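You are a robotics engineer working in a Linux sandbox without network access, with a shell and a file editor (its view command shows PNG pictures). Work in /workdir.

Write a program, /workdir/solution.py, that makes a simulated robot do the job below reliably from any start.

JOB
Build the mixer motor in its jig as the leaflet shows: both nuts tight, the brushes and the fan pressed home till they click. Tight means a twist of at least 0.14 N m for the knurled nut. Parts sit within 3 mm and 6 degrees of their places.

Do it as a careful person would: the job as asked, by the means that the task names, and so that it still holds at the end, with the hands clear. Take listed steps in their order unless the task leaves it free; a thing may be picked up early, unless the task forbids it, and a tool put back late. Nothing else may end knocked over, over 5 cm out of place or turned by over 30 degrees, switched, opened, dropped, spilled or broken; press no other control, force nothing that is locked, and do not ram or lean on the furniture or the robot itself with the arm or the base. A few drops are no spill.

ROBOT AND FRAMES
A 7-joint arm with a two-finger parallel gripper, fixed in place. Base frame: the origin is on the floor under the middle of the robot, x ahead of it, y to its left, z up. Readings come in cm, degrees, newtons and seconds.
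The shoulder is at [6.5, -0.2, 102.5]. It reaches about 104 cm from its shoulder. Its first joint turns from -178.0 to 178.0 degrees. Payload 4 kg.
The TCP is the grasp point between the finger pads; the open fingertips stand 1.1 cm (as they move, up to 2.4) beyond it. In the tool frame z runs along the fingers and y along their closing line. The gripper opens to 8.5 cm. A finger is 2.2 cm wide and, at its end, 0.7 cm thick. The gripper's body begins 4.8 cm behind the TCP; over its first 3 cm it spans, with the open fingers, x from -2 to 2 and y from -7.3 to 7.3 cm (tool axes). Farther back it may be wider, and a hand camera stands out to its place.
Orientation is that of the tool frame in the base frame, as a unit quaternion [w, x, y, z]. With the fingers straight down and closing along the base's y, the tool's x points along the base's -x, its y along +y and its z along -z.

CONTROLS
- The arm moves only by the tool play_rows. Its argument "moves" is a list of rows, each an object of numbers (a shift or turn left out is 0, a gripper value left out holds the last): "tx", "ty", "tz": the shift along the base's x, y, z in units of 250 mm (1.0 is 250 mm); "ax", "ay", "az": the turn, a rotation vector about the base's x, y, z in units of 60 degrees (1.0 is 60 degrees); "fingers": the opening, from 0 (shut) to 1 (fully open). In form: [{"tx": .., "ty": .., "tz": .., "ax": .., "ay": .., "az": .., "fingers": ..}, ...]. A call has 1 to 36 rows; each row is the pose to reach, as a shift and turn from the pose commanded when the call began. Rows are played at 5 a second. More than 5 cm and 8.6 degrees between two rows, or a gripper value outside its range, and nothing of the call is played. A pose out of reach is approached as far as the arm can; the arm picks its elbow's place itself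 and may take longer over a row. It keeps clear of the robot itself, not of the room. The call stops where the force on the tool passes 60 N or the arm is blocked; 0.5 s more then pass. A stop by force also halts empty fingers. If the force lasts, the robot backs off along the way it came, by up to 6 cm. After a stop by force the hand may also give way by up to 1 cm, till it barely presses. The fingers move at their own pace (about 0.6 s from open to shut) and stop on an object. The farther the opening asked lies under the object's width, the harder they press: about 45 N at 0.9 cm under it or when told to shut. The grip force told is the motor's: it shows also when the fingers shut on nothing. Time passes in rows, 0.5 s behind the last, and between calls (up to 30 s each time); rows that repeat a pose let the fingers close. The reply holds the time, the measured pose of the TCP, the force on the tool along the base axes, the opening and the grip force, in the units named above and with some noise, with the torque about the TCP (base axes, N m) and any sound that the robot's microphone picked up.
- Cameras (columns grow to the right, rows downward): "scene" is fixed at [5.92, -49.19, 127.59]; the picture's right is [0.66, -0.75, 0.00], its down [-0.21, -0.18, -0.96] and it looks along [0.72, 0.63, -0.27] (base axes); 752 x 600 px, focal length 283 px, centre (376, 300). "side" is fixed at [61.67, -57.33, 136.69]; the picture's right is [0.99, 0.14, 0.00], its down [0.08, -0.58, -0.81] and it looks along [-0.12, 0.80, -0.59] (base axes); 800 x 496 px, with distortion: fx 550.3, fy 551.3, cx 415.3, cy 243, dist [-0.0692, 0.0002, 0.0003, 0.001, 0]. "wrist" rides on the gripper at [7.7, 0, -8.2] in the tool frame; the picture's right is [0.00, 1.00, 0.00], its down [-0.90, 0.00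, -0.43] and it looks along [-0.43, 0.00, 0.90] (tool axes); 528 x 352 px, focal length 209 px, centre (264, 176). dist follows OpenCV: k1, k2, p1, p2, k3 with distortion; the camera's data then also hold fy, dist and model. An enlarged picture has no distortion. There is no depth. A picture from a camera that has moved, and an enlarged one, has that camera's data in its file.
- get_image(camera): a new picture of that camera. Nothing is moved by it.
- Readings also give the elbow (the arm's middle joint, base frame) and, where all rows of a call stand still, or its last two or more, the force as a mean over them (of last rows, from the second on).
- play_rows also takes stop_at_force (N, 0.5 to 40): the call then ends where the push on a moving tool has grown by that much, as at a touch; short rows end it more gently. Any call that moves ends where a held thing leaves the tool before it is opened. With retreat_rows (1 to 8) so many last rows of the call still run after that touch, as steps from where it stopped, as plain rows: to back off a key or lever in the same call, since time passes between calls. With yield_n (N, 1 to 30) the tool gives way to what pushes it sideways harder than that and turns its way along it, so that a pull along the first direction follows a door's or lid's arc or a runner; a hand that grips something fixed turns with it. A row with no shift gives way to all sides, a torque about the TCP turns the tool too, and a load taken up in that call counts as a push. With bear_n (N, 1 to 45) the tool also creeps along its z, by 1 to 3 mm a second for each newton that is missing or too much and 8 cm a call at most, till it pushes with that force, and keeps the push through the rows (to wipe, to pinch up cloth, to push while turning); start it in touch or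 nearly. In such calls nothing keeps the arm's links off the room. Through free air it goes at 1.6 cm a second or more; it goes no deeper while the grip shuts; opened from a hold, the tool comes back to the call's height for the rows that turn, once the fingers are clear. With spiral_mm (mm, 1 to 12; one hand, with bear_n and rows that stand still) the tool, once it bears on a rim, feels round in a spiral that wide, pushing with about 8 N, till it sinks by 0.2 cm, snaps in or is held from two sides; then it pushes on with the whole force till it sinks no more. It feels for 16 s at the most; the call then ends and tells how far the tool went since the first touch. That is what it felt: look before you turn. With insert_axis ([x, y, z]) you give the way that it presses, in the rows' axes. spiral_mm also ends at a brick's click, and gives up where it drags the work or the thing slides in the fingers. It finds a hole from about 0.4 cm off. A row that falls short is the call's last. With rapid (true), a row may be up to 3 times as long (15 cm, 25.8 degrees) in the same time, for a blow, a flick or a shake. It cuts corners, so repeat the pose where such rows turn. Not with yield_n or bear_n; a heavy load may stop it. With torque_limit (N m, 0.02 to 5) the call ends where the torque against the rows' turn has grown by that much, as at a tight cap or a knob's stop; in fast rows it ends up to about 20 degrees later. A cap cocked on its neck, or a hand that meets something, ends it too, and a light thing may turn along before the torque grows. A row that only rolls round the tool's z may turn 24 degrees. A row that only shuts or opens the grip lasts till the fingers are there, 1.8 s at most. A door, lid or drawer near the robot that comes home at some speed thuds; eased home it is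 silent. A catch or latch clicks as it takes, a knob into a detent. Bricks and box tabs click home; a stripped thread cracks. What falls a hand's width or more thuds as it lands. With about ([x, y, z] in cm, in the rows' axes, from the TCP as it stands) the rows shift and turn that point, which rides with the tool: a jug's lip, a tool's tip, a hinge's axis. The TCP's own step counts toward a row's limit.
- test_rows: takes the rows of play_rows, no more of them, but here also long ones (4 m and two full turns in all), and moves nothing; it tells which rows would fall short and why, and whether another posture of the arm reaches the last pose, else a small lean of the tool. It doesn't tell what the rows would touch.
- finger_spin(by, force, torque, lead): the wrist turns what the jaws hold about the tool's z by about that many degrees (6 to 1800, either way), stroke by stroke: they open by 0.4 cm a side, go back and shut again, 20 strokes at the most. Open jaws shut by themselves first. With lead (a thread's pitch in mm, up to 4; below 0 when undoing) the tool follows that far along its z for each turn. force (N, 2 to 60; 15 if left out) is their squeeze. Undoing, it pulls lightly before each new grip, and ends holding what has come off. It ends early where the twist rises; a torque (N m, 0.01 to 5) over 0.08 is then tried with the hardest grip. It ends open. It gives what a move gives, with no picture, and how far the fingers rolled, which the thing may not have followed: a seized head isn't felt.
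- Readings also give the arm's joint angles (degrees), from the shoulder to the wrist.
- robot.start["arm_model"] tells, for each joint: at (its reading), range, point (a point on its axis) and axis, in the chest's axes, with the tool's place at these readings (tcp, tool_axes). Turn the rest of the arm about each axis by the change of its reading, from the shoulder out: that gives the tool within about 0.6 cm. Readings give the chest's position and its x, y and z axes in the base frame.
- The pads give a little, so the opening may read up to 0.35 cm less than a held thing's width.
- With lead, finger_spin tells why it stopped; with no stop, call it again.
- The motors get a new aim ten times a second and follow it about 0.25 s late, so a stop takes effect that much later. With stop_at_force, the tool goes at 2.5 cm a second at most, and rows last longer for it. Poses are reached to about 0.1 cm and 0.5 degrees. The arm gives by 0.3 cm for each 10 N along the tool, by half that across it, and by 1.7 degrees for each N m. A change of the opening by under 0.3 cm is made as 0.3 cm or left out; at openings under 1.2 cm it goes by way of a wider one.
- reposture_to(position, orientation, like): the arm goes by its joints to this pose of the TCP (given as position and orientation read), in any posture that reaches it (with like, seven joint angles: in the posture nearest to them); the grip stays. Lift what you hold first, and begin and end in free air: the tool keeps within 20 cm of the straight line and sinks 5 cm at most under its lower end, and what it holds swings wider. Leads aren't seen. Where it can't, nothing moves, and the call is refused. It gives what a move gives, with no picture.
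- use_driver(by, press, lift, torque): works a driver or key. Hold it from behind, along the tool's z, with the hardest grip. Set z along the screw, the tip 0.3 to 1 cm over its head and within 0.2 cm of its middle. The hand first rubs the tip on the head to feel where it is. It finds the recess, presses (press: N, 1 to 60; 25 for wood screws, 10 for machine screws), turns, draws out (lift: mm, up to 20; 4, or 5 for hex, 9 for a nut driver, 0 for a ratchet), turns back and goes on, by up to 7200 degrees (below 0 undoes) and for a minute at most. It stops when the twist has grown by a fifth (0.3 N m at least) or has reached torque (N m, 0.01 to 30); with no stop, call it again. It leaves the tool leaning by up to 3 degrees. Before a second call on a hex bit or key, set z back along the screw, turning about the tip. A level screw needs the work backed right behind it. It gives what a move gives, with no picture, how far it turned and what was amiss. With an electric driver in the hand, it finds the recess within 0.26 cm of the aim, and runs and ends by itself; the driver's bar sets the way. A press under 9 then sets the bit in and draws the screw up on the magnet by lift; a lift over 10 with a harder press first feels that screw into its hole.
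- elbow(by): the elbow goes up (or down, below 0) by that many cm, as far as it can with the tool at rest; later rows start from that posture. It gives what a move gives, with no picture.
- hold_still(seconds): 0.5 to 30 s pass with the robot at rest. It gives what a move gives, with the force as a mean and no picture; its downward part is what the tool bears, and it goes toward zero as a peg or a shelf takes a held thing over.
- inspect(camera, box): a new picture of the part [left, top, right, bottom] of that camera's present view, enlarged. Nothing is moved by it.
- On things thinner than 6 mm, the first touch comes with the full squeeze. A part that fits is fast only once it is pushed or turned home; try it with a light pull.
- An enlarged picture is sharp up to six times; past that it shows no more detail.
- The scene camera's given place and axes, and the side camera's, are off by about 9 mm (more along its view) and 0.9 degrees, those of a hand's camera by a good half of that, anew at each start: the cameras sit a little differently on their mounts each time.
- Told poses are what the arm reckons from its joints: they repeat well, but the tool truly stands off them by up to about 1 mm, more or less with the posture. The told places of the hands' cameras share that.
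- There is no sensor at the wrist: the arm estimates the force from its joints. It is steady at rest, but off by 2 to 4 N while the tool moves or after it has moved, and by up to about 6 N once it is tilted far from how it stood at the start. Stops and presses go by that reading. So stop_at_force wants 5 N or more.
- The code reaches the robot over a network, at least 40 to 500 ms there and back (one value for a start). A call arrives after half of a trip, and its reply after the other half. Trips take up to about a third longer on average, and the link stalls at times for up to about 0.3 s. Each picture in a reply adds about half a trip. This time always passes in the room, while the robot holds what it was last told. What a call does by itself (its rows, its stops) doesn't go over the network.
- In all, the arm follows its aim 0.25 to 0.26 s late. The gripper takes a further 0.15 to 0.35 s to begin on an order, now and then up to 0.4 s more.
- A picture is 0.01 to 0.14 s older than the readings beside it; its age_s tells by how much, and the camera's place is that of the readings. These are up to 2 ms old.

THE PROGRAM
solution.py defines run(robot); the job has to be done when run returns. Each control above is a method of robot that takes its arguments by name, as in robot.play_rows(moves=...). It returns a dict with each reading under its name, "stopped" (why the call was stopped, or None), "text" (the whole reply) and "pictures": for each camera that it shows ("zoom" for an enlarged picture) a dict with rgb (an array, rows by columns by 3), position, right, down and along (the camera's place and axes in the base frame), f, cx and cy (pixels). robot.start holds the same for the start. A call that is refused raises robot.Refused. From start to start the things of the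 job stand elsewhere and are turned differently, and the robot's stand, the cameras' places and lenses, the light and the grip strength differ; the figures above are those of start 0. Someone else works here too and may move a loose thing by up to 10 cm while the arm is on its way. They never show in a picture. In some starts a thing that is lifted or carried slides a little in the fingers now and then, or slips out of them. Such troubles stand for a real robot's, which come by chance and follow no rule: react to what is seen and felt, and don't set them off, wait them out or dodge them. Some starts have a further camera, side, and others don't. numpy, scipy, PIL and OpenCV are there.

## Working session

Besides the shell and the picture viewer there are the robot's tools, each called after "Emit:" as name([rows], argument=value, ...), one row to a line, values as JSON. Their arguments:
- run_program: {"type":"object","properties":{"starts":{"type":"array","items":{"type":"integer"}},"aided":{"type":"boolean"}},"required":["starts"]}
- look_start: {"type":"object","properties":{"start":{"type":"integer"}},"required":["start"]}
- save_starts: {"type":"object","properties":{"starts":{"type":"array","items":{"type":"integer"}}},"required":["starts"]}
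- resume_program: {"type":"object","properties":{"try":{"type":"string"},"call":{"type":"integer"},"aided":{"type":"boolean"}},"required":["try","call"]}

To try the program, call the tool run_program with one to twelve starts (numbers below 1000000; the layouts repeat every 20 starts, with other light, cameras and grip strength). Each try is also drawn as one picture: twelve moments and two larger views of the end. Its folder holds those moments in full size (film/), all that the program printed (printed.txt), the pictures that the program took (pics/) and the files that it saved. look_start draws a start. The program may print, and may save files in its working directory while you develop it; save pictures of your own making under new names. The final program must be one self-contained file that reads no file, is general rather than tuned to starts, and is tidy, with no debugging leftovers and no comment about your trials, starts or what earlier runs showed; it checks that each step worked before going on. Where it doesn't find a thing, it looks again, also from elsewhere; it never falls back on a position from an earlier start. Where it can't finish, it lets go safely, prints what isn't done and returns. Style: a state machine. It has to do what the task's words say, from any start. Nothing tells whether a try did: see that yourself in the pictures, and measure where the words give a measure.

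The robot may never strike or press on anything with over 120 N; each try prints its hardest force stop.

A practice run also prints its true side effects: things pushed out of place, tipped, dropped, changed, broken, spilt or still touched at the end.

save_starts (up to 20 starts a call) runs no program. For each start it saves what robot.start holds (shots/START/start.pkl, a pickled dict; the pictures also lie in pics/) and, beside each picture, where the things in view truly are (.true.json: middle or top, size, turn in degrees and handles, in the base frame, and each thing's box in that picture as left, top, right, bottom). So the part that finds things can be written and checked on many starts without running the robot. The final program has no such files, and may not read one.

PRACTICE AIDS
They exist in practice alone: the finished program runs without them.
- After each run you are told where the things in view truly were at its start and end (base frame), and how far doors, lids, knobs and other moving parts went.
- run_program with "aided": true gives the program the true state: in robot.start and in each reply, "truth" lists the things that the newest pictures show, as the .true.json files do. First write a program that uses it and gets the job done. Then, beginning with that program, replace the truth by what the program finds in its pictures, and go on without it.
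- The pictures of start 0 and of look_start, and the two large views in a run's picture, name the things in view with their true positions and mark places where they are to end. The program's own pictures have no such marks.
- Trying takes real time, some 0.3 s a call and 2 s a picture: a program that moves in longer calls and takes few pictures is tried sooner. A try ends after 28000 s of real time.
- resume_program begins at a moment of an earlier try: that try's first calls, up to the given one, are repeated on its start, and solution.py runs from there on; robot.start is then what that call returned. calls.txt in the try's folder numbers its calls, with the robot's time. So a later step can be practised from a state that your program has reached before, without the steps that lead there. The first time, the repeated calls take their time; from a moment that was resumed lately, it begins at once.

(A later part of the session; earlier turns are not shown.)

```bash
cd /workdir; ls; ls src dev runs; wc -l src/*.py dev/*.py; cat src/10_geometry.py
```

```text
dev
pics
runs
shots
solution.py
src
start0
truth_all.txt
dev:
base.py
e1.py
mont.py
tools.py

runs:
002_start0
003_start0
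004_start0
005_start0
006_start0
007_start0
008_start0
008_start3
008_start6
008_start9

src:
10_geometry.py
20_parts.py
22_models.py
30_vision.py
40_arm.py
50_survey.py
  234 src/10_geometry.py
   55 src/20_parts.py
   48 src/22_models.py
  200 src/30_vision.py
  137 src/40_arm.py
   13 src/50_survey.py
   61 dev/base.py
   41 dev/e1.py
    9 dev/mont.py
   60 dev/tools.py
  858 total
import math

import cv2
import numpy as np
from scipy.optimize import least_squares
from scipy.spatial import cKDTree
from scipy.spatial.transform import Rotation

X, Y, Z = np.eye(3)


# ---------------------------------------------------------------- geometry
# Lengths are in cm and angles in degrees; a pose is a 4 x 4 matrix.

def unit(v):
    v = np.asarray(v, float)
    return v / np.linalg.norm(v)


def turn(axis, angle):
    return Rotation.from_rotvec(unit(axis) * angle, degrees=True).as_matrix()


def rotvec(matrix):
    return Rotation.from_matrix(matrix[:3, :3]).as_rotvec(degrees=True)


def pose(position=(0, 0, 0), rotation=np.eye(3)):
    result = np.eye(4)
    result[:3, :3], result[:3, 3] = rotation, position
    return result


def shift(x=0.0, y=0.0, z=0.0):
    return pose((x, y, z))


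def spin(axis, angle):
    return pose(rotation=turn(axis, angle))


def twist(six):
    """The pose for a shift (first three numbers) and a rotation vector (last three)."""
    return pose(six[:3], Rotation.from_rotvec(six[3:], degrees=True).as_matrix())


def inv(p):
    return pose(-p[:3, :3].T @ p[:3, 3], p[:3, :3].T)


def carry(p, points):
    return np.asarray(points, float) @ p[:3, :3].T + p[:3, 3]


def wrap(angle, period=360):
    return (angle + period / 2) % period - period / 2


def heading(v):
    return math.degrees(math.atan2(v[1], v[0]))


def between(a, b):
    return math.degrees(math.acos(np.clip(unit(a) @ unit(b), -1, 1)))


def swing(a, b):
    """The smallest rotation that takes direction a to direction b."""
    axis = np.cross(a, b)
    return turn(axis, between(a, b)) if np.linalg.norm(axis) > 1e-9 else np.eye(3)


def blend(a, b, share):
    rotation = Rotation.from_rotvec(rotvec(b @ inv(a)) * share, degrees=True).as_matrix()
    return pose(a[:3, 3] + (b[:3, 3] - a[:3, 3]) * share, rotation @ a[:3, :3])


def apart(a, b):
    return float(np.linalg.norm(a[:3, 3] - b[:3, 3]))


def tool_down(yaw):
    """Fingers straight down, the hand camera standing out toward this heading."""
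    return turn(Z, yaw) @ np.diag([1.0, -1.0, -1.0])


class Prism:
    """A rectangle with rounded corners, raised from z0 to z1 while it widens by `flare`."""

    def __init__(self, length, width, radius, z0, z1, at=(0, 0), angle=0, flare=0.0, cut=False):
        self.half, self.radius = np.array([length, width]) / 2, radius
        self.z0, self.z1, self.flare, self.cut = z0, z1, flare, cut
        self.at, self.axes = np.array(at, float), turn(Z, angle)[:2, :2]
        self.rims, self.sides = (0, 1), not cut

    def shows(self, rims=(), sides=False):
        """Say which rims (0 foot, 1 top) and whether the sides make edges in a picture."""
        self.rims, self.sides = rims, sides
        return self

    def covers(self, points):
        q = np.abs((points[..., :2] - self.at) @ self.axes) - self.half + self.radius
        qx, qy = q[..., 0], q[..., 1]
        gap = np.hypot(np.maximum(qx, 0), np.maximum(qy, 0)) + np.minimum(np.maximum(qx, qy), 0)
        t = (points[..., 2] - self.z0) / (self.z1 - self.z0)
        return (t >= 0) & (t <= 1) & (gap < self.radius + self.flare * t)

    def outline(self, step):
        """Points round the foot, and their outward normals."""
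        core, points, normals = self.half - self.radius, [], []
        corners = np.array([(1, 1), (-1, 1), (-1, -1), (1, -1), (1, 1)]) * core
        for i in range(4):
            count = math.ceil(self.radius * math.pi / 2 / step)
            for a in (i + (np.arange(count) + 0.5) / count) * math.pi / 2:
                normals.append((math.cos(a), math.sin(a)))
                points.append(corners[i] + self.radius * np.array(normals[-1]))
            side = (math.cos((i + 1) * math.pi / 2), math.sin((i + 1) * math.pi / 2))
            count = round(np.linalg.norm(corners[i + 1] - corners[i]) / step)
            for t in (np.arange(count) + 0.5) / max(count, 1):
                normals.append(side)
                points.append(corners[i] * (1 - t) + corners[i + 1] * t + self.radius * np.array(side))
        return np.array(points) @ self.axes.T + self.at, np.array(normals) @ self.axes.T


def disc(diameter, z0, z1, at=(0, 0), top=None, cut=False):
    flare = 0.0 if top is None else (top - diameter) / 2
    return Prism(diameter, diameter, diameter / 2, z0, z1, at, flare=flare, cut=cut)


def hole(diameter, z0, z1, at=(0, 0), top=None):
    return disc(diameter, z0, z1, at, top, cut=True)


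class Solid:
    """Prisms added and cut in order; it knows its creases, its skin and what it hides."""
    CELL = 0.05

    def __init__(self, prisms, step=0.15):
        self.prisms, self.step = prisms, step
        rims = [np.c_[p + n * prism.flare * t, np.full(len(p), z)]
                for prism in prisms if not prism.cut for p, n in [prism.outline(0.1)]
                for t, z in ((0, prism.z0), (1, prism.z1))]
        self.low, self.high = np.vstack(rims).min(0), np.vstack(rims).max(0)
        self.middle = (self.low + self.high) / 2
        self.size = np.linalg.norm(self.high - self.low) / 2
        self.cell = max(self.CELL, (np.prod(self.high - self.low) / 3e6) ** (1 / 3))
        axes = [np.arange(a + self.cell / 2, b, self.cell) for a, b in zip(self.low, self.high)]
        plane = np.stack(np.meshgrid(axes[0], axes[1], [0.0], indexing="ij"), -1)[:, :, 0]
        self.grid = np.stack([self.covers(plane + Z * z, z) for z in axes[2]], -1)
        self.creases = self.find_creases()
        self.walls = [(prism, *prism.outline(min(0.05, prism.radius / 3)))
                      for prism in prisms if prism.z1 - prism.z0 > 0.25 and prism.sides]
        self.skin = self.find_skin()

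    def covers(self, points, level=None):
        inside = np.zeros(points.shape[:-1], bool)
        for prism in self.prisms:
            if level is None or prism.z0 <= level <= prism.z1:
                part = prism.covers(points)
                inside = inside & ~part if prism.cut else inside | part
        return inside

    def find_creases(self):
        """Rim points at which the surface folds: their places, tangents and outward directions."""
        angles = (np.arange(24) + 0.5) * math.pi / 12
        found = []
        for prism in self.prisms:
            p, n = prism.outline(self.step)
            n3 = np.c_[n, np.zeros(len(n))]
            ring = np.cos(angles)[:, None, None] * n3 + np.sin(angles)[:, None, None] * Z
            for t in prism.rims:
                points = np.c_[p + n * prism.flare * t, np.full(len(p), (prism.z0, prism.z1)[t])]
                inside = self.covers(points + 0.015 * ring)
                share = inside.mean(0)
                keep = (share > 0.1) & (share < 0.9) & (np.abs(share - 0.5) > 0.07)
                outward = (ring * ~inside[..., None]).sum(0)[keep]
                outward /= np.linalg.norm(outward, axis=1, keepdims=True)
                found.append(np.hstack([points[keep], np.cross(Z, n3[keep]), outward]))
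        found = np.vstack(found)
        twins = cKDTree(found[:, :3]).query_pairs(self.step / 4, output_type="ndarray")
        return np.delete(found, twins[:, 1], 0)

    def find_skin(self, step=0.3):
        padded = np.pad(self.grid, 1)
        core = padded.copy()
        for axis in range(3):
            core &= np.roll(padded, 1, axis) & np.roll(padded, -1, axis)
        points = (np.argwhere(padded & ~core) - 0.5) * self.cell + self.low
        points = points[np.argsort(-np.linalg.norm(points - self.middle, axis=1), kind="stable")]
        cells = np.floor(points / step).astype(int) @ np.array([1, 1 << 10, 1 << 20])
        return points[np.unique(cells, return_index=True)[1]]

    def contours(self, eye):
        """The creases and the walls' outlines, as seen from this point in the solid's frame."""
        found = [self.creases]
        for prism, p, n in self.walls:
            height = prism.z1 - prism.z0
            facing = ((eye[:2] - p) * n).sum(1) - prism.flare / height * (eye[2] - prism.z0)
            count = math.ceil(height / self.step)
            t = ((np.arange(count) + 0.5) / count)[:, None]
            for i in np.flatnonzero(facing * np.roll(facing, 1) < 0):
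                share = facing[i] / (facing[i] - facing[i - 1])
                outward = np.r_[unit(n[i] + (n[i - 1] - n[i]) * share), 0]
                run = outward * prism.flare + Z * height
                points = np.r_[p[i] + (p[i - 1] - p[i]) * share, prism.z0] + t * run
                found.append(np.hstack([points, np.tile(np.r_[unit(run), outward], (count, 1))]))
        lines = np.vstack(found[1:] + [np.zeros((0, 9))])
        bare = self.covers(lines[:, :3] - 0.03 * lines[:, 6:]) & ~self.covers(lines[:, :3] + 0.03 * lines[:, 6:])
        return np.vstack([self.creases, lines[bare]])

    def hides(self, points, eye):
        """Which points the solid hides from the eye (all in the solid's frame)."""
        rays = eye - points
        length = np.linalg.norm(rays, axis=1)
        rays /= length[:, None]
        enter, leave = ray_span(points, rays, self.low, self.high)
        enter, leave = np.maximum(enter, 0), np.minimum(leave, length)
        hidden, crossing = np.zeros(len(points), bool), np.flatnonzero(enter < leave)
        if len(crossing):
            t = np.arange(0, (leave - enter)[crossing].max(), 2 * self.cell, dtype=np.float32)
            first = (points + rays * enter[:, None] - self.low)[crossing] / self.cell
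            cells = (first.astype(np.float32)[:, None]
                     + (rays[crossing] / self.cell).astype(np.float32)[:, None] * t[:, None]).astype(np.int32)
            cells = np.clip(cells, 0, np.array(self.grid.shape) - 1)
            solid = self.grid[cells[..., 0], cells[..., 1], cells[..., 2]]
            hidden[crossing] = (solid & (t < (leave - enter)[crossing, None])).any(1)
        return hidden


def ray_span(origins, rays, low, high):
    """Where rays enter and leave a box."""
    rays = np.where(np.abs(rays) < 1e-9, 1e-9, rays)
    a, b = (low - origins) / rays, (high - origins) / rays
    return np.minimum(a, b).max(-1), np.maximum(a, b).min(-1)
```

```bash
cd /workdir; cat src/20_parts.py src/22_models.py
```

```text
# ---------------------------------------------------------------- the hand

def tip_reach(opening):
    """How far the fingertips stand beyond the TCP."""
    return 1.13 + math.sqrt(5.715 ** 2 - (opening / 2 - 0.55) ** 2) - 4.355


def hand_boxes(opening):
    """The hand as boxes in the tool's frame: low corners, high corners, radii of the upright edges."""
    tip, y = tip_reach(opening), opening / 2
    finger = [(1.1, y, y + 0.75, tip - 3.8, tip),
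              (0.8, y + 0.7, y + 1.4, tip - 3.8, tip - 0.6),
              (1.95, y + 0.1, y + 1.7, tip - 5.2, tip - 3.8),
              (1.4, y + 0.1, y + 3.15, tip - 5.7, tip - 4.4),
              (1.95, 0.6 + y * 0.3, min(y + 4.4, 7.3), tip - 7.2, tip - 5.2),
              (1.95, 0.0, 6.2 + y * 0.26, -9.5, tip - 7.2)]
    boxes = [(-x, min(s * a, s * b), z0, x, max(s * a, s * b), z1, 0) for x, a, b, z0, z1 in finger for s in (1, -1)]
    boxes += [(-2.0, -3.8, -7.8, 2.0, 3.8, -4.8, 0),      # palm
              (-3.0, -3.8, -9.3, 3.0, 3.8, -7.8, 2.0),
              (-3.8, -3.8, -14.2, 3.8, 3.8, -9.3, 3.8),
              (-5.0, -1.6, -14.2, -3.5, 1.6, -10.0, 0),   # cable socket
              (3.0, -1.2, -14.0, 7.0, 1.2, -9.5, 0),      # camera and its bracket
              (5.5, -2.3, -12.5, 11.0, 2.3, -6.4, 0),
              (0.0, -4.8, -19.0, 8.0, 4.8, -14.2, 1.5),
              (-4.8, -4.8, -36.0, 4.8, 4.8, -14.2, 4.8)]  # wrist
    boxes = np.array(boxes)
    return boxes[:, :3], boxes[:, 3:6], boxes[:, 6]


SEEN_BOXES = slice(0, 13)


def hand_gap(tool, opening, points, most=3.0):
    """The distance from the hand to the nearest of the points, up to `most`."""
    low, high, radius = hand_boxes(opening)
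    local = carry(inv(tool), points)
    local = local[((local > low.min(0) - most) & (local < high.max(0) + most)).all(1)]
    gap = most
    for a, b, r in zip(low, high, radius):
        q = np.abs(local - (a + b) / 2) - (b - a) / 2
        q = q[q.max(1) < gap]
        if len(q):
            side = np.hypot(*np.maximum(q[:, :2] + r, 0).T) + np.minimum((q[:, :2] + r).max(1), 0) - r
            depth = np.minimum(np.maximum(side, q[:, 2]), 0)
            gap = min(gap, (np.hypot(np.maximum(side, 0), np.maximum(q[:, 2], 0)) + depth).min())
    return float(gap)


def hand_lowest(tool, opening):
    low, high, radius = hand_boxes(opening)
    up = tool[2, :3]
    half = (high - low) / 2 - radius[:, None] * (1, 1, 0)
    return float(((low + high) / 2 @ up - half @ np.abs(up) - radius * np.hypot(*up[:2])).min() + tool[2, 3])


# ---------------------------------------------------------------- the things
# Each stands on z = 0 of its own frame; x runs from stud to stud.

STUD_X = 3.9
STUDS = ((STUD_X, 0), (-STUD_X, 0))
FEET = [(a * 3.6, b * 1.6) for a in (1, -1) for b in (1, -1)]


def seat(z):
    """A bearing's seat on a plate whose top is at z."""
    return [disc(2.86, z, z + 0.4), hole(2.26, z, z + 0.32).shows((0,)), hole(2.26, z + 0.32, z + 0.4, top=2.42),
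            hole(1.24, z - 0.6, z)]


SHAPES = {
    "jig": [Prism(15, 10, 0.02, 0, 1.8)]
           + [p for at in FEET for p in (hole(1.06, 0.8, 1.8, at).shows(), hole(1.06, 1.72, 1.8, at, top=1.22))]
           + [disc(0.8, 1.8, 1.83, (a * 6.5, b * 3.95)) for a in (1, -1) for b in (1, -1)],
    "board": [Prism(20, 12, 0.02, 0, 0.8)],
    "block": [Prism(8, 8, 0.02, 0, 2.4), hole(0.88, 0.6, 2.4).shows(), hole(0.88, 2.32, 2.4, top=1.04)],
    "lower bracket": [Prism(9.6, 5, 0.8, 1.1, 1.7)] + seat(1.7) + [disc(1.0, 0, 1.1, at) for at in FEET]
                     + [p for at in STUDS for p in (disc(1.2, 1.7, 5.0, at), disc(0.58, 5.0, 16.6, at).shows((0,), True),
                                                    disc(0.58, 16.6, 16.7, at, top=0.4).shows((1,)))],
    "bearing": [disc(2.2, 0, 0.7), hole(1.9, 0.66, 0.7).shows((1,)), disc(1.2, 0.6, 0.7), hole(0.84, 0, 0.7)],
    "air baffle": [disc(6.1, 0, 1.7), Prism(9.2, 1.6, 0.75, 1.42, 1.7), hole(5.5, 0.3, 1.7), hole(3.9, 0, 0.3)]
                  + [hole(0.7, 1.42, 1.7, at) for at in STUDS],
    "field coil": [disc(5.7, 0.9, 6.3), Prism(9.2, 1.36, 0.67, 0.9, 6.3)]
                  + [Prism(4, 0.5, 0.02, 0.9, 6.3, (0, y), cut=True) for y in (3, -3)]
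                  + [p.shows() for z0, z1 in ((0, 0.9), (6.3, 7.2))
                     for p in (disc(5.3, z0, z1), Prism(6, 1.5, 0.02, z0, z1, cut=True))]
                  + [hole(3.9, 0, 7.2).shows(), hole(3.9, 6.2, 6.3).shows((1,))]
                  + [p for at in STUDS for p in (hole(0.66, 0, 7, at).shows(), hole(0.66, 6.22, 6.3, at, top=0.82))],
    "armature": [disc(0.78, 0, 16.2), disc(0.58, 16.2, 17.7), disc(1.04, 1.9, 3.4, top=1.66),
                 disc(1.8, 3.4, 3.8, top=2.7).shows(), disc(2.7, 3.8, 4.6, top=3.3).shows(), disc(3.57, 4.6, 10),
                 disc(3.3, 10, 10.8, top=2.8).shows(), disc(2.8, 10.8, 11.3, top=1.9).shows(),
                 disc(2.28, 11.35, 13.6), disc(1.08, 13.6, 14.65)],
    "sleeve": [disc(1.2, 0, 4.2), hole(0.7, 0, 4.2)],
    "upper bracket": [Prism(9.4, 2.46, 0.8, 2.5, 3.1), Prism(2.2, 6.4, 0.3, 2.5, 3.1)] + seat(3.1)
                     + [Prism(1.55, 1.7, 0.02, 0, 2.5, (0, y)) for y in (2.35, -2.35)]
                     + [hole(0.7, 2.5, 3.1, at) for at in STUDS],
    "nut": [disc(1.2, 0, 0.6), disc(1.9, 0.6, 1.6), hole(0.66, 0, 1.6)],
    "brush": [Prism(1.7, 1.4, 0.1, 0, 1.4, (-0.85, 0)), Prism(1.7, 0.6, 0.02, 0.3, 1.1, (0.85, 0))],
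    "fan": [disc(5, 0, 0.2), disc(1.56, 0, 1.6)] + [Prism(4.96, 0.12, 0.02, 0.2, 1.3, angle=a).shows((1,)) for a in range(0, 180, 30)]
           + [hole(0.64, 0, 1.6)],
}
SOLIDS = {name: Solid(prisms, 0.25 if name in ("jig", "board", "block") else 0.12) for name, prisms in SHAPES.items()}
```

```bash
cd /workdir; cat src/30_vision.py src/40_arm.py src/50_survey.py
```

```text
# ---------------------------------------------------------------- fitting solids to pictures

class View:
    """A picture of the hand camera, with the pose and opening that the hand had."""

    def __init__(self, picture, tool, opening, eye):
        self.rgb = np.ascontiguousarray(picture["rgb"][..., :3])
        self.f, self.centre = picture["f"], np.array([picture["cx"], picture["cy"]]) - 0.5
        self.tool, self.opening, self.eye = tool, opening, eye
        self.size = np.array(self.rgb.shape[1::-1])
        self.floor = 0.35 * float(self.rgb.mean()) + 5
        self.blurred, self.fields = {}, {}

    @property
    def camera(self):
        return self.tool @ self.eye.mount

    def pixels(self, local):
        return local[..., :2] / np.maximum(local[..., 2:], 1e-3) * self.f + self.centre

    def project(self, points):
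        return self.pixels(carry(inv(self.camera), points))

    def holds(self, pixels, margin=3):
        return ((pixels > margin) & (pixels < self.size - 1 - margin)).all(-1)

    def smooth(self, blur):
        if blur not in self.blurred:
            if len(self.blurred) > 2:
                self.blurred.clear()
            self.blurred[blur] = cv2.GaussianBlur(self.rgb.astype(np.float32), (0, 0), blur)
        return self.blurred[blur]

    def sample(self, pixels, blur):
        grid = pixels.astype(np.float32)
        return cv2.remap(self.smooth(blur), grid[..., 0], grid[..., 1], cv2.INTER_LINEAR,
                         borderMode=cv2.BORDER_REPLICATE)

    def edge_field(self, pixel):
        """Edge directions as doubled angles, in cells of about this many pixels."""
        shrink = 2 ** (max(0, round(2 * math.log2(pixel))) / 2)
        if shrink not in self.fields:
            small = cv2.resize(self.smooth(0.4 * shrink + 0.4), None, fx=1 / shrink, fy=1 / shrink,
                               interpolation=cv2.INTER_LINEAR)
            level = cv2.blur(small.mean(-1), (3, 3))[..., None] + self.floor
            gx, gy = (cv2.Sobel(small, cv2.CV_32F, *d, scale=0.25) / level for d in ((1, 0), (0, 1)))
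            xx, yy, xy = (gx * gx).sum(-1), (gy * gy).sum(-1), (gx * gy).sum(-1)
            field = np.dstack([xx - yy, 2 * xy]) / (xx + yy + 0.12 ** 2)[..., None]
            self.fields[shrink] = cv2.GaussianBlur(field, (0, 0), 0.7)
        return self.fields[shrink], shrink

    def behind_hand(self, points):
        """Which points (in the tool's frame) the fingers may hide."""
        low, high, _ = hand_boxes(self.opening)
        eye = self.eye.mount[:3, 3]
        enter, leave = ray_span(eye, (points - eye)[:, None], low[SEEN_BOXES] - self.eye.doubt,
                                high[SEEN_BOXES] + self.eye.doubt)
        return ((enter < leave) & (enter > 0) & (enter < 1)).any(1)

    def visible(self, solid, placed, others=()):
        """The contour points of a solid that this picture shows."""
        eye = self.camera[:3, 3]
        local_eye = carry(inv(placed), eye)
        edges = solid.contours(local_eye)
        edges = edges[self.holds(self.project(carry(placed, edges[:, :3])))]
        edges = edges[~self.behind_hand(carry(inv(self.tool) @ placed, edges[:, :3]))]
        edges = edges[~solid.hides(edges[:, :3] + 1.5 * solid.cell * edges[:, 6:], local_eye)]
        for other, at in others:
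            lifted = carry(inv(at) @ placed, edges[:, :3] + 0.08 * edges[:, 6:])
            edges = edges[~other.hides(lifted, carry(inv(at), eye))]
        return edges


class Trace:
    """The contour of a solid in one view, and the picture's edges that lie beside it."""

    def __init__(self, view, edges, to_camera, reach):
        self.view, self.edges, self.points = view, edges, edges[:, :3]
        local = carry(to_camera, self.points)
        self.origin = view.pixels(local)
        along = view.pixels(local + 0.01 * edges[:, 3:6] @ to_camera[:3, :3].T) - self.origin
        along /= np.linalg.norm(along, axis=1, keepdims=True) + 1e-12
        self.normal = along[:, ::-1] * (1, -1)
        self.scale = view.f / np.median(local[:, 2])
        step = max(1.0, reach * self.scale / 16)
        count = max(4, math.ceil(reach * self.scale / step))
        self.offsets = np.arange(-count - 2, count + 3) * step
        line = self.origin[:, None] + self.offsets[:, None] * self.normal[:, None]
        blur = round(0.8 * step * 2) / 2
        left, mid, right = (view.sample(line + k * 1.5 * step * along[:, None], blur) for k in (-1, 0, 1))
        mean = (left + mid + right) / 3
        level = mean[:, 1:-1].mean(-1) + view.floor
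        across = np.linalg.norm(mean[:, 2:] - mean[:, :-2], axis=-1) / level
        lengthwise = np.linalg.norm(right - left, axis=-1)[:, 1:-1] / 1.5 / level
        before, here, after = across[:, :-2], across[:, 1:-1], across[:, 2:]
        power = np.maximum(here - lengthwise[:, 1:-1], 0) ** 2
        self.strength = np.where((here > before) & (here >= after), power / (power + 0.06 ** 2), 0)
        bend = np.minimum(before - 2 * here + after, -1e-9)
        self.found = self.offsets[2:-2] + step * np.clip(0.5 * (before - after) / bend, -0.5, 0.5)

    def place(self, to_camera):
        return ((self.view.pixels(carry(to_camera, self.points)) - self.origin) * self.normal).sum(1)

    def match(self, place, spread):
        """For each point the way to its likeliest edge (cm), and that edge's weight."""
        gap = (self.found - place[:, None]) / self.scale
        spread = max(spread, 0.8 / self.scale)
        weight = self.strength * np.exp(-0.5 * (gap / spread) ** 2)
        best = (np.arange(len(gap)), weight.argmax(1))
        return gap[best], weight[best]


def align(sights, sigma, reach, start=None, finest=0.022):
    """Fit parameters with a prior of spread `sigma`, so that solids lie on the edges of pictures.

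    A sight is (view, solid, function from the parameters to the solid's pose, what may hide it).
    Returns the parameters and the share of the contour that found an edge.
    """
    sigma = np.asarray(sigma, float)
    x = np.zeros(len(sigma)) if start is None else np.array(start, float)
    spread, traces = reach / 2, []
    while True:
        traces = []
        for view, solid, placing, others in sights:
            edges = view.visible(solid, placing(x), others)
            if len(edges) > 8:
                traces.append((Trace(view, edges, inv(view.camera) @ placing(x), 2.5 * spread), placing))
        if not traces:
            return x, 0.0
        frames = [inv(trace.view.camera) for trace, _ in traces]
        for _ in range(6):
            rows, gaps, weights = [], [], []
            for (trace, placing), frame in zip(traces, frames):
                place = trace.place(frame @ placing(x))
                gap, weight = trace.match(place, spread)
                rows.append(np.stack([trace.place(frame @ placing(x + d)) - place
                                      for d in np.eye(len(x)) * 1e-3], 1) / (1e-3 * trace.scale))
                gaps.append(gap)
                weights.append(weight)
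            rows, gaps, weights = np.vstack(rows), np.concatenate(gaps), np.concatenate(weights)
            trust = weights / (3 * spread) ** 2
            normal = rows.T @ (rows * trust[:, None]) + np.diag(sigma ** -2)
            x = x + np.linalg.solve(normal, rows.T @ (gaps * trust) - x / sigma ** 2)
        if spread <= finest:
            return x, float(weights.mean())
        spread = max(finest, spread * 0.55)


def sweep(solid, placed, offsets, views, grain, others=(), most=160):
    """How well the solid's contour lies on edges when it is moved by each of the offsets."""
    total, count = np.zeros(len(offsets)), 0.0
    for view in views:
        edges = view.visible(solid, placed, others)
        if len(edges) < 12:
            continue
        weight = len(edges)
        edges = edges[np.linspace(0, len(edges) - 1, min(most, len(edges))).astype(int)]
        frame = inv(view.camera)
        local = carry(frame @ placed, edges[:, :3])
        along = view.pixels(local + 0.01 * edges[:, 3:6] @ (frame @ placed)[:3, :3].T) - view.pixels(local)
        angle = 2 * np.arctan2(along[:, 1], along[:, 0])
        field, shrink = view.edge_field(0.7 * grain * view.f / np.median(local[:, 2]))
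        moved = local.astype(np.float32) + (offsets @ frame[:3, :3].T).astype(np.float32)[:, None]
        grid = ((view.pixels(moved) + 0.5) / shrink - 0.5).astype(np.float32)
        found = cv2.remap(field, grid[..., 0], grid[..., 1], cv2.INTER_LINEAR)
        total -= weight * (found[..., 0] @ np.cos(angle) + found[..., 1] @ np.sin(angle)) / len(edges)
        count += weight
    return total / max(count, 1)


def lattice(reach, grain, depth=0.0):
    across = np.arange(-round(reach / grain), round(reach / grain) + 1) * grain
    up = np.arange(-round(depth / grain), round(depth / grain) + 1) * grain
    return np.stack(np.meshgrid(across, across, up), -1).reshape(-1, 3)


def search(solid, guess, views, reach, grain, yaws=(0,), depth=0.0, others=()):
    """The best pose among shifts of the guess and turns about the vertical, and its score."""
    offsets, best = lattice(reach, grain, depth), (guess, -1.0)
    for yaw in yaws:
        placed = pose(guess[:3, 3], turn(Z, yaw) @ guess[:3, :3])
        scores = sweep(solid, placed, offsets, views, grain, others)
        if scores.max() > best[1]:
            best = (pose(offsets[scores.argmax()]) @ placed, float(scores.max()))
    return best


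def nudged(placed, six, pivot=(0, 0, 0)):
    """A pose shifted along and turned about the outer frame's axes, round a point of its own."""
    point = carry(placed, pivot)
    return pose(point) @ twist(six) @ pose(-point) @ placed


def refine(solid, guess, views, sigma, reach, others=()):
    def placing(x):
        return nudged(guess, x, solid.middle)
    x, share = align([(view, solid, placing, others) for view in views], sigma, reach)
    return placing(x), share


# ---------------------------------------------------------------- the arm

FULL_OPEN = 8.5


class Trouble(Exception):
    """Something went otherwise than planned; the state machine looks again."""


class Eye:
    """Where the hand camera sits on the tool: as told, and as calibrated."""

    def __init__(self, told):
        self.told, self.mount, self.doubt = told, told, 1.0


def camera_pose(picture):
    axes = np.column_stack([picture["right"], picture["down"], picture["along"]])
    return pose(picture["position"], Rotation.from_matrix(axes).as_matrix())


class Arm:
    def __init__(self, robot):
        self.robot = robot
        self.read(robot.start)
        self.aim, self.asked = self.tool, self.opening
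        model, chest = robot.start["arm_model"], np.array(robot.start["chest position"])
        points = np.array(model["point"]) + chest
        self.shoulder = np.r_[points[0, :2], points[1, 2]]
        self.upper_arm = np.linalg.norm(points[3] - points[1])
        self.forearm = np.linalg.norm(points[5] - points[3])
        self.hand = np.linalg.norm(np.array(model["tcp"]) + chest - points[5])
        self.lens = robot.start["pictures"]["wrist"]
        self.eye = Eye(inv(self.tool) @ camera_pose(self.lens))
        self.mounts = []

    def read(self, reply):
        w, x, y, z = reply["orientation"]
        self.tool = pose(reply["position"], Rotation.from_quat([x, y, z, w]).as_matrix())
        self.force, self.torque = np.array(reply["ft_force"]), np.array(reply["torque"])
        self.opening, self.joints = reply["width"], reply["joint angles"]
        self.stopped, self.text = reply["stopped"], reply["text"]
        return reply

    # -- what the arm can reach

    def polar(self, tool):
        """Bearing, distance and height round the shoulder, then the tool's lean (two numbers) and roll."""
        offset = tool[:3, 3] - self.shoulder
        local = turn(Z, -heading(offset)) @ tool[:3, :3]
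        lean = swing(-Z, local[:, 2])
        return np.r_[heading(offset), np.hypot(*offset[:2]), tool[2, 3], rotvec(lean)[:2], heading(lean.T @ local[:, 0])]

    def from_polar(self, polar):
        bearing, distance, height, lean_x, lean_y, roll = polar
        lean = Rotation.from_rotvec([lean_x, lean_y, 0], degrees=True).as_matrix()
        position = np.r_[(self.shoulder + turn(Z, bearing) @ X * distance)[:2], height]
        return pose(position, turn(Z, bearing) @ lean @ tool_down(roll))

    def posture(self, tool):
        """How much reach is to spare (cm), and the wrist's three angles with the elbow up."""
        offset = tool[:3, 3] - self.hand * tool[:3, 2] - self.shoulder
        length, a, b = np.linalg.norm(offset), self.upper_arm, self.forearm
        spare = min(a + b - 0.6 - length, length - 27, np.hypot(*offset[:2]) - 20)
        bend = math.degrees(math.acos(np.clip((b * b + length * length - a * a) / (2 * b * length), -1, 1)))
        droop = bend - math.degrees(math.asin(offset[2] / length))
        local = (turn(Z, heading(offset)) @ turn(Y, droop - 90) @ tool_down(0)).T @ tool[:3, :3]
        twist_in, fold = heading(-local[:, 2]), between(local[:, 2], Z)
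        if abs(twist_in) > 90:
            twist_in, fold = wrap(twist_in + 180), -fold
        roll = heading((turn(Z, twist_in) @ turn(Y, -fold)).T @ local[:, 0])
        return min(spare, (114 - abs(fold)) / 3), twist_in, fold, roll

    def reaches(self, tool, spare=0.0):
        return self.posture(tool)[0] >= spare

    # -- moving

    def play(self, poses, opening=None, base=None, **options):
        """Play poses as rows. They count from the measured pose unless `base` is given."""
        base = self.tool if base is None else base
        if opening is not None:
            self.asked = float(np.clip(opening, 0, FULL_OPEN))
        for first in range(0, len(poses), 36):
            rows = []
            for p in poses[first:first + 36]:
                numbers = np.r_[(p[:3, 3] - base[:3, 3]) / 25, rotvec(p @ inv(base)) / 60]
                rows.append(dict(zip(("tx", "ty", "tz", "ax", "ay", "az"), map(float, numbers))))
                if opening is not None:
                    rows[-1]["fingers"] = self.asked / FULL_OPEN
                if len(rows) > 1 and np.linalg.norm(numbers[3:]) > 2.9:
                    break
            self.read(self.robot.play_rows(moves=rows, **options))
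            base = self.aim = self.tool if self.stopped else poses[first + len(rows) - 1]
            if self.stopped:
                return False
            if len(rows) < len(poses[first:first + 36]):
                return self.play(poses[first + len(rows):], None, base, **options)
        return True

    @staticmethod
    def line(start, goal, step=4.0, angle=7.5):
        count = max(1, math.ceil(apart(start, goal) / step), math.ceil(np.linalg.norm(rotvec(goal @ inv(start))) / angle))
        return [blend(start, goal, (i + 1) / count) for i in range(count)]

    def go(self, goal, step=4.0, opening=None, **options):
        return self.play(self.line(self.tool, goal, step), opening, **options)

    def push(self, offset, step=0.2, **options):
        """Move the commanded pose on by an offset, whatever the tool has met."""
        return self.play(self.line(self.aim, pose(offset) @ self.aim, step), base=self.aim, **options)

    def set_fingers(self, opening):
        self.play([self.aim], opening, base=self.aim)

    # -- seeing

    def look(self, box):
        picture = self.robot.inspect(camera="wrist", box=[int(round(b)) for b in box])["pictures"]["zoom"]
        camera = camera_pose(picture)
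        self.mounts.append(inv(self.tool) @ camera)
        return View(picture, camera @ inv(self.eye.told), self.opening, self.eye)

    def look_at(self, points, margin=0.6):
        """An enlarged picture that takes in these points."""
        height, width = self.lens["rgb"].shape[:2]
        local = carry(inv(self.tool @ self.eye.mount), points)
        depth = np.maximum(local[:, 2:], 3.0)
        pixels = local[:, :2] / depth * self.lens["f"] + (self.lens["cx"], self.lens["cy"])
        pixels = np.clip(pixels, 0, (width, height))
        rim = margin * self.lens["f"] / depth.min()
        share = np.clip(((np.ptp(pixels, axis=0) + 2 * rim) / (width, height)).max(), 1 / 6, 0.9)
        size = share * np.array([width, height])
        corner = np.clip((pixels.min(0) + pixels.max(0) - size) / 2, 0, (width, height) - size)
        return self.look(np.r_[corner, corner + size])


# ---------------------------------------------------------------- survey and calibration

def blue_mask(rgb):
    r, g, b = np.moveaxis(rgb.astype(np.float32) + 3, -1, 0)
    return (b > 1.25 * r) & (b > 1.04 * g)


def on_plane(view, pixels, height):
    camera = view.camera
    rays = np.c_[(pixels - view.centre) / view.f, np.ones(len(pixels))] @ camera[:3, :3].T
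    return camera[:3, 3] + rays * (height - camera[2, 3]) / np.minimum(rays[:, 2:], -1e-3)
```

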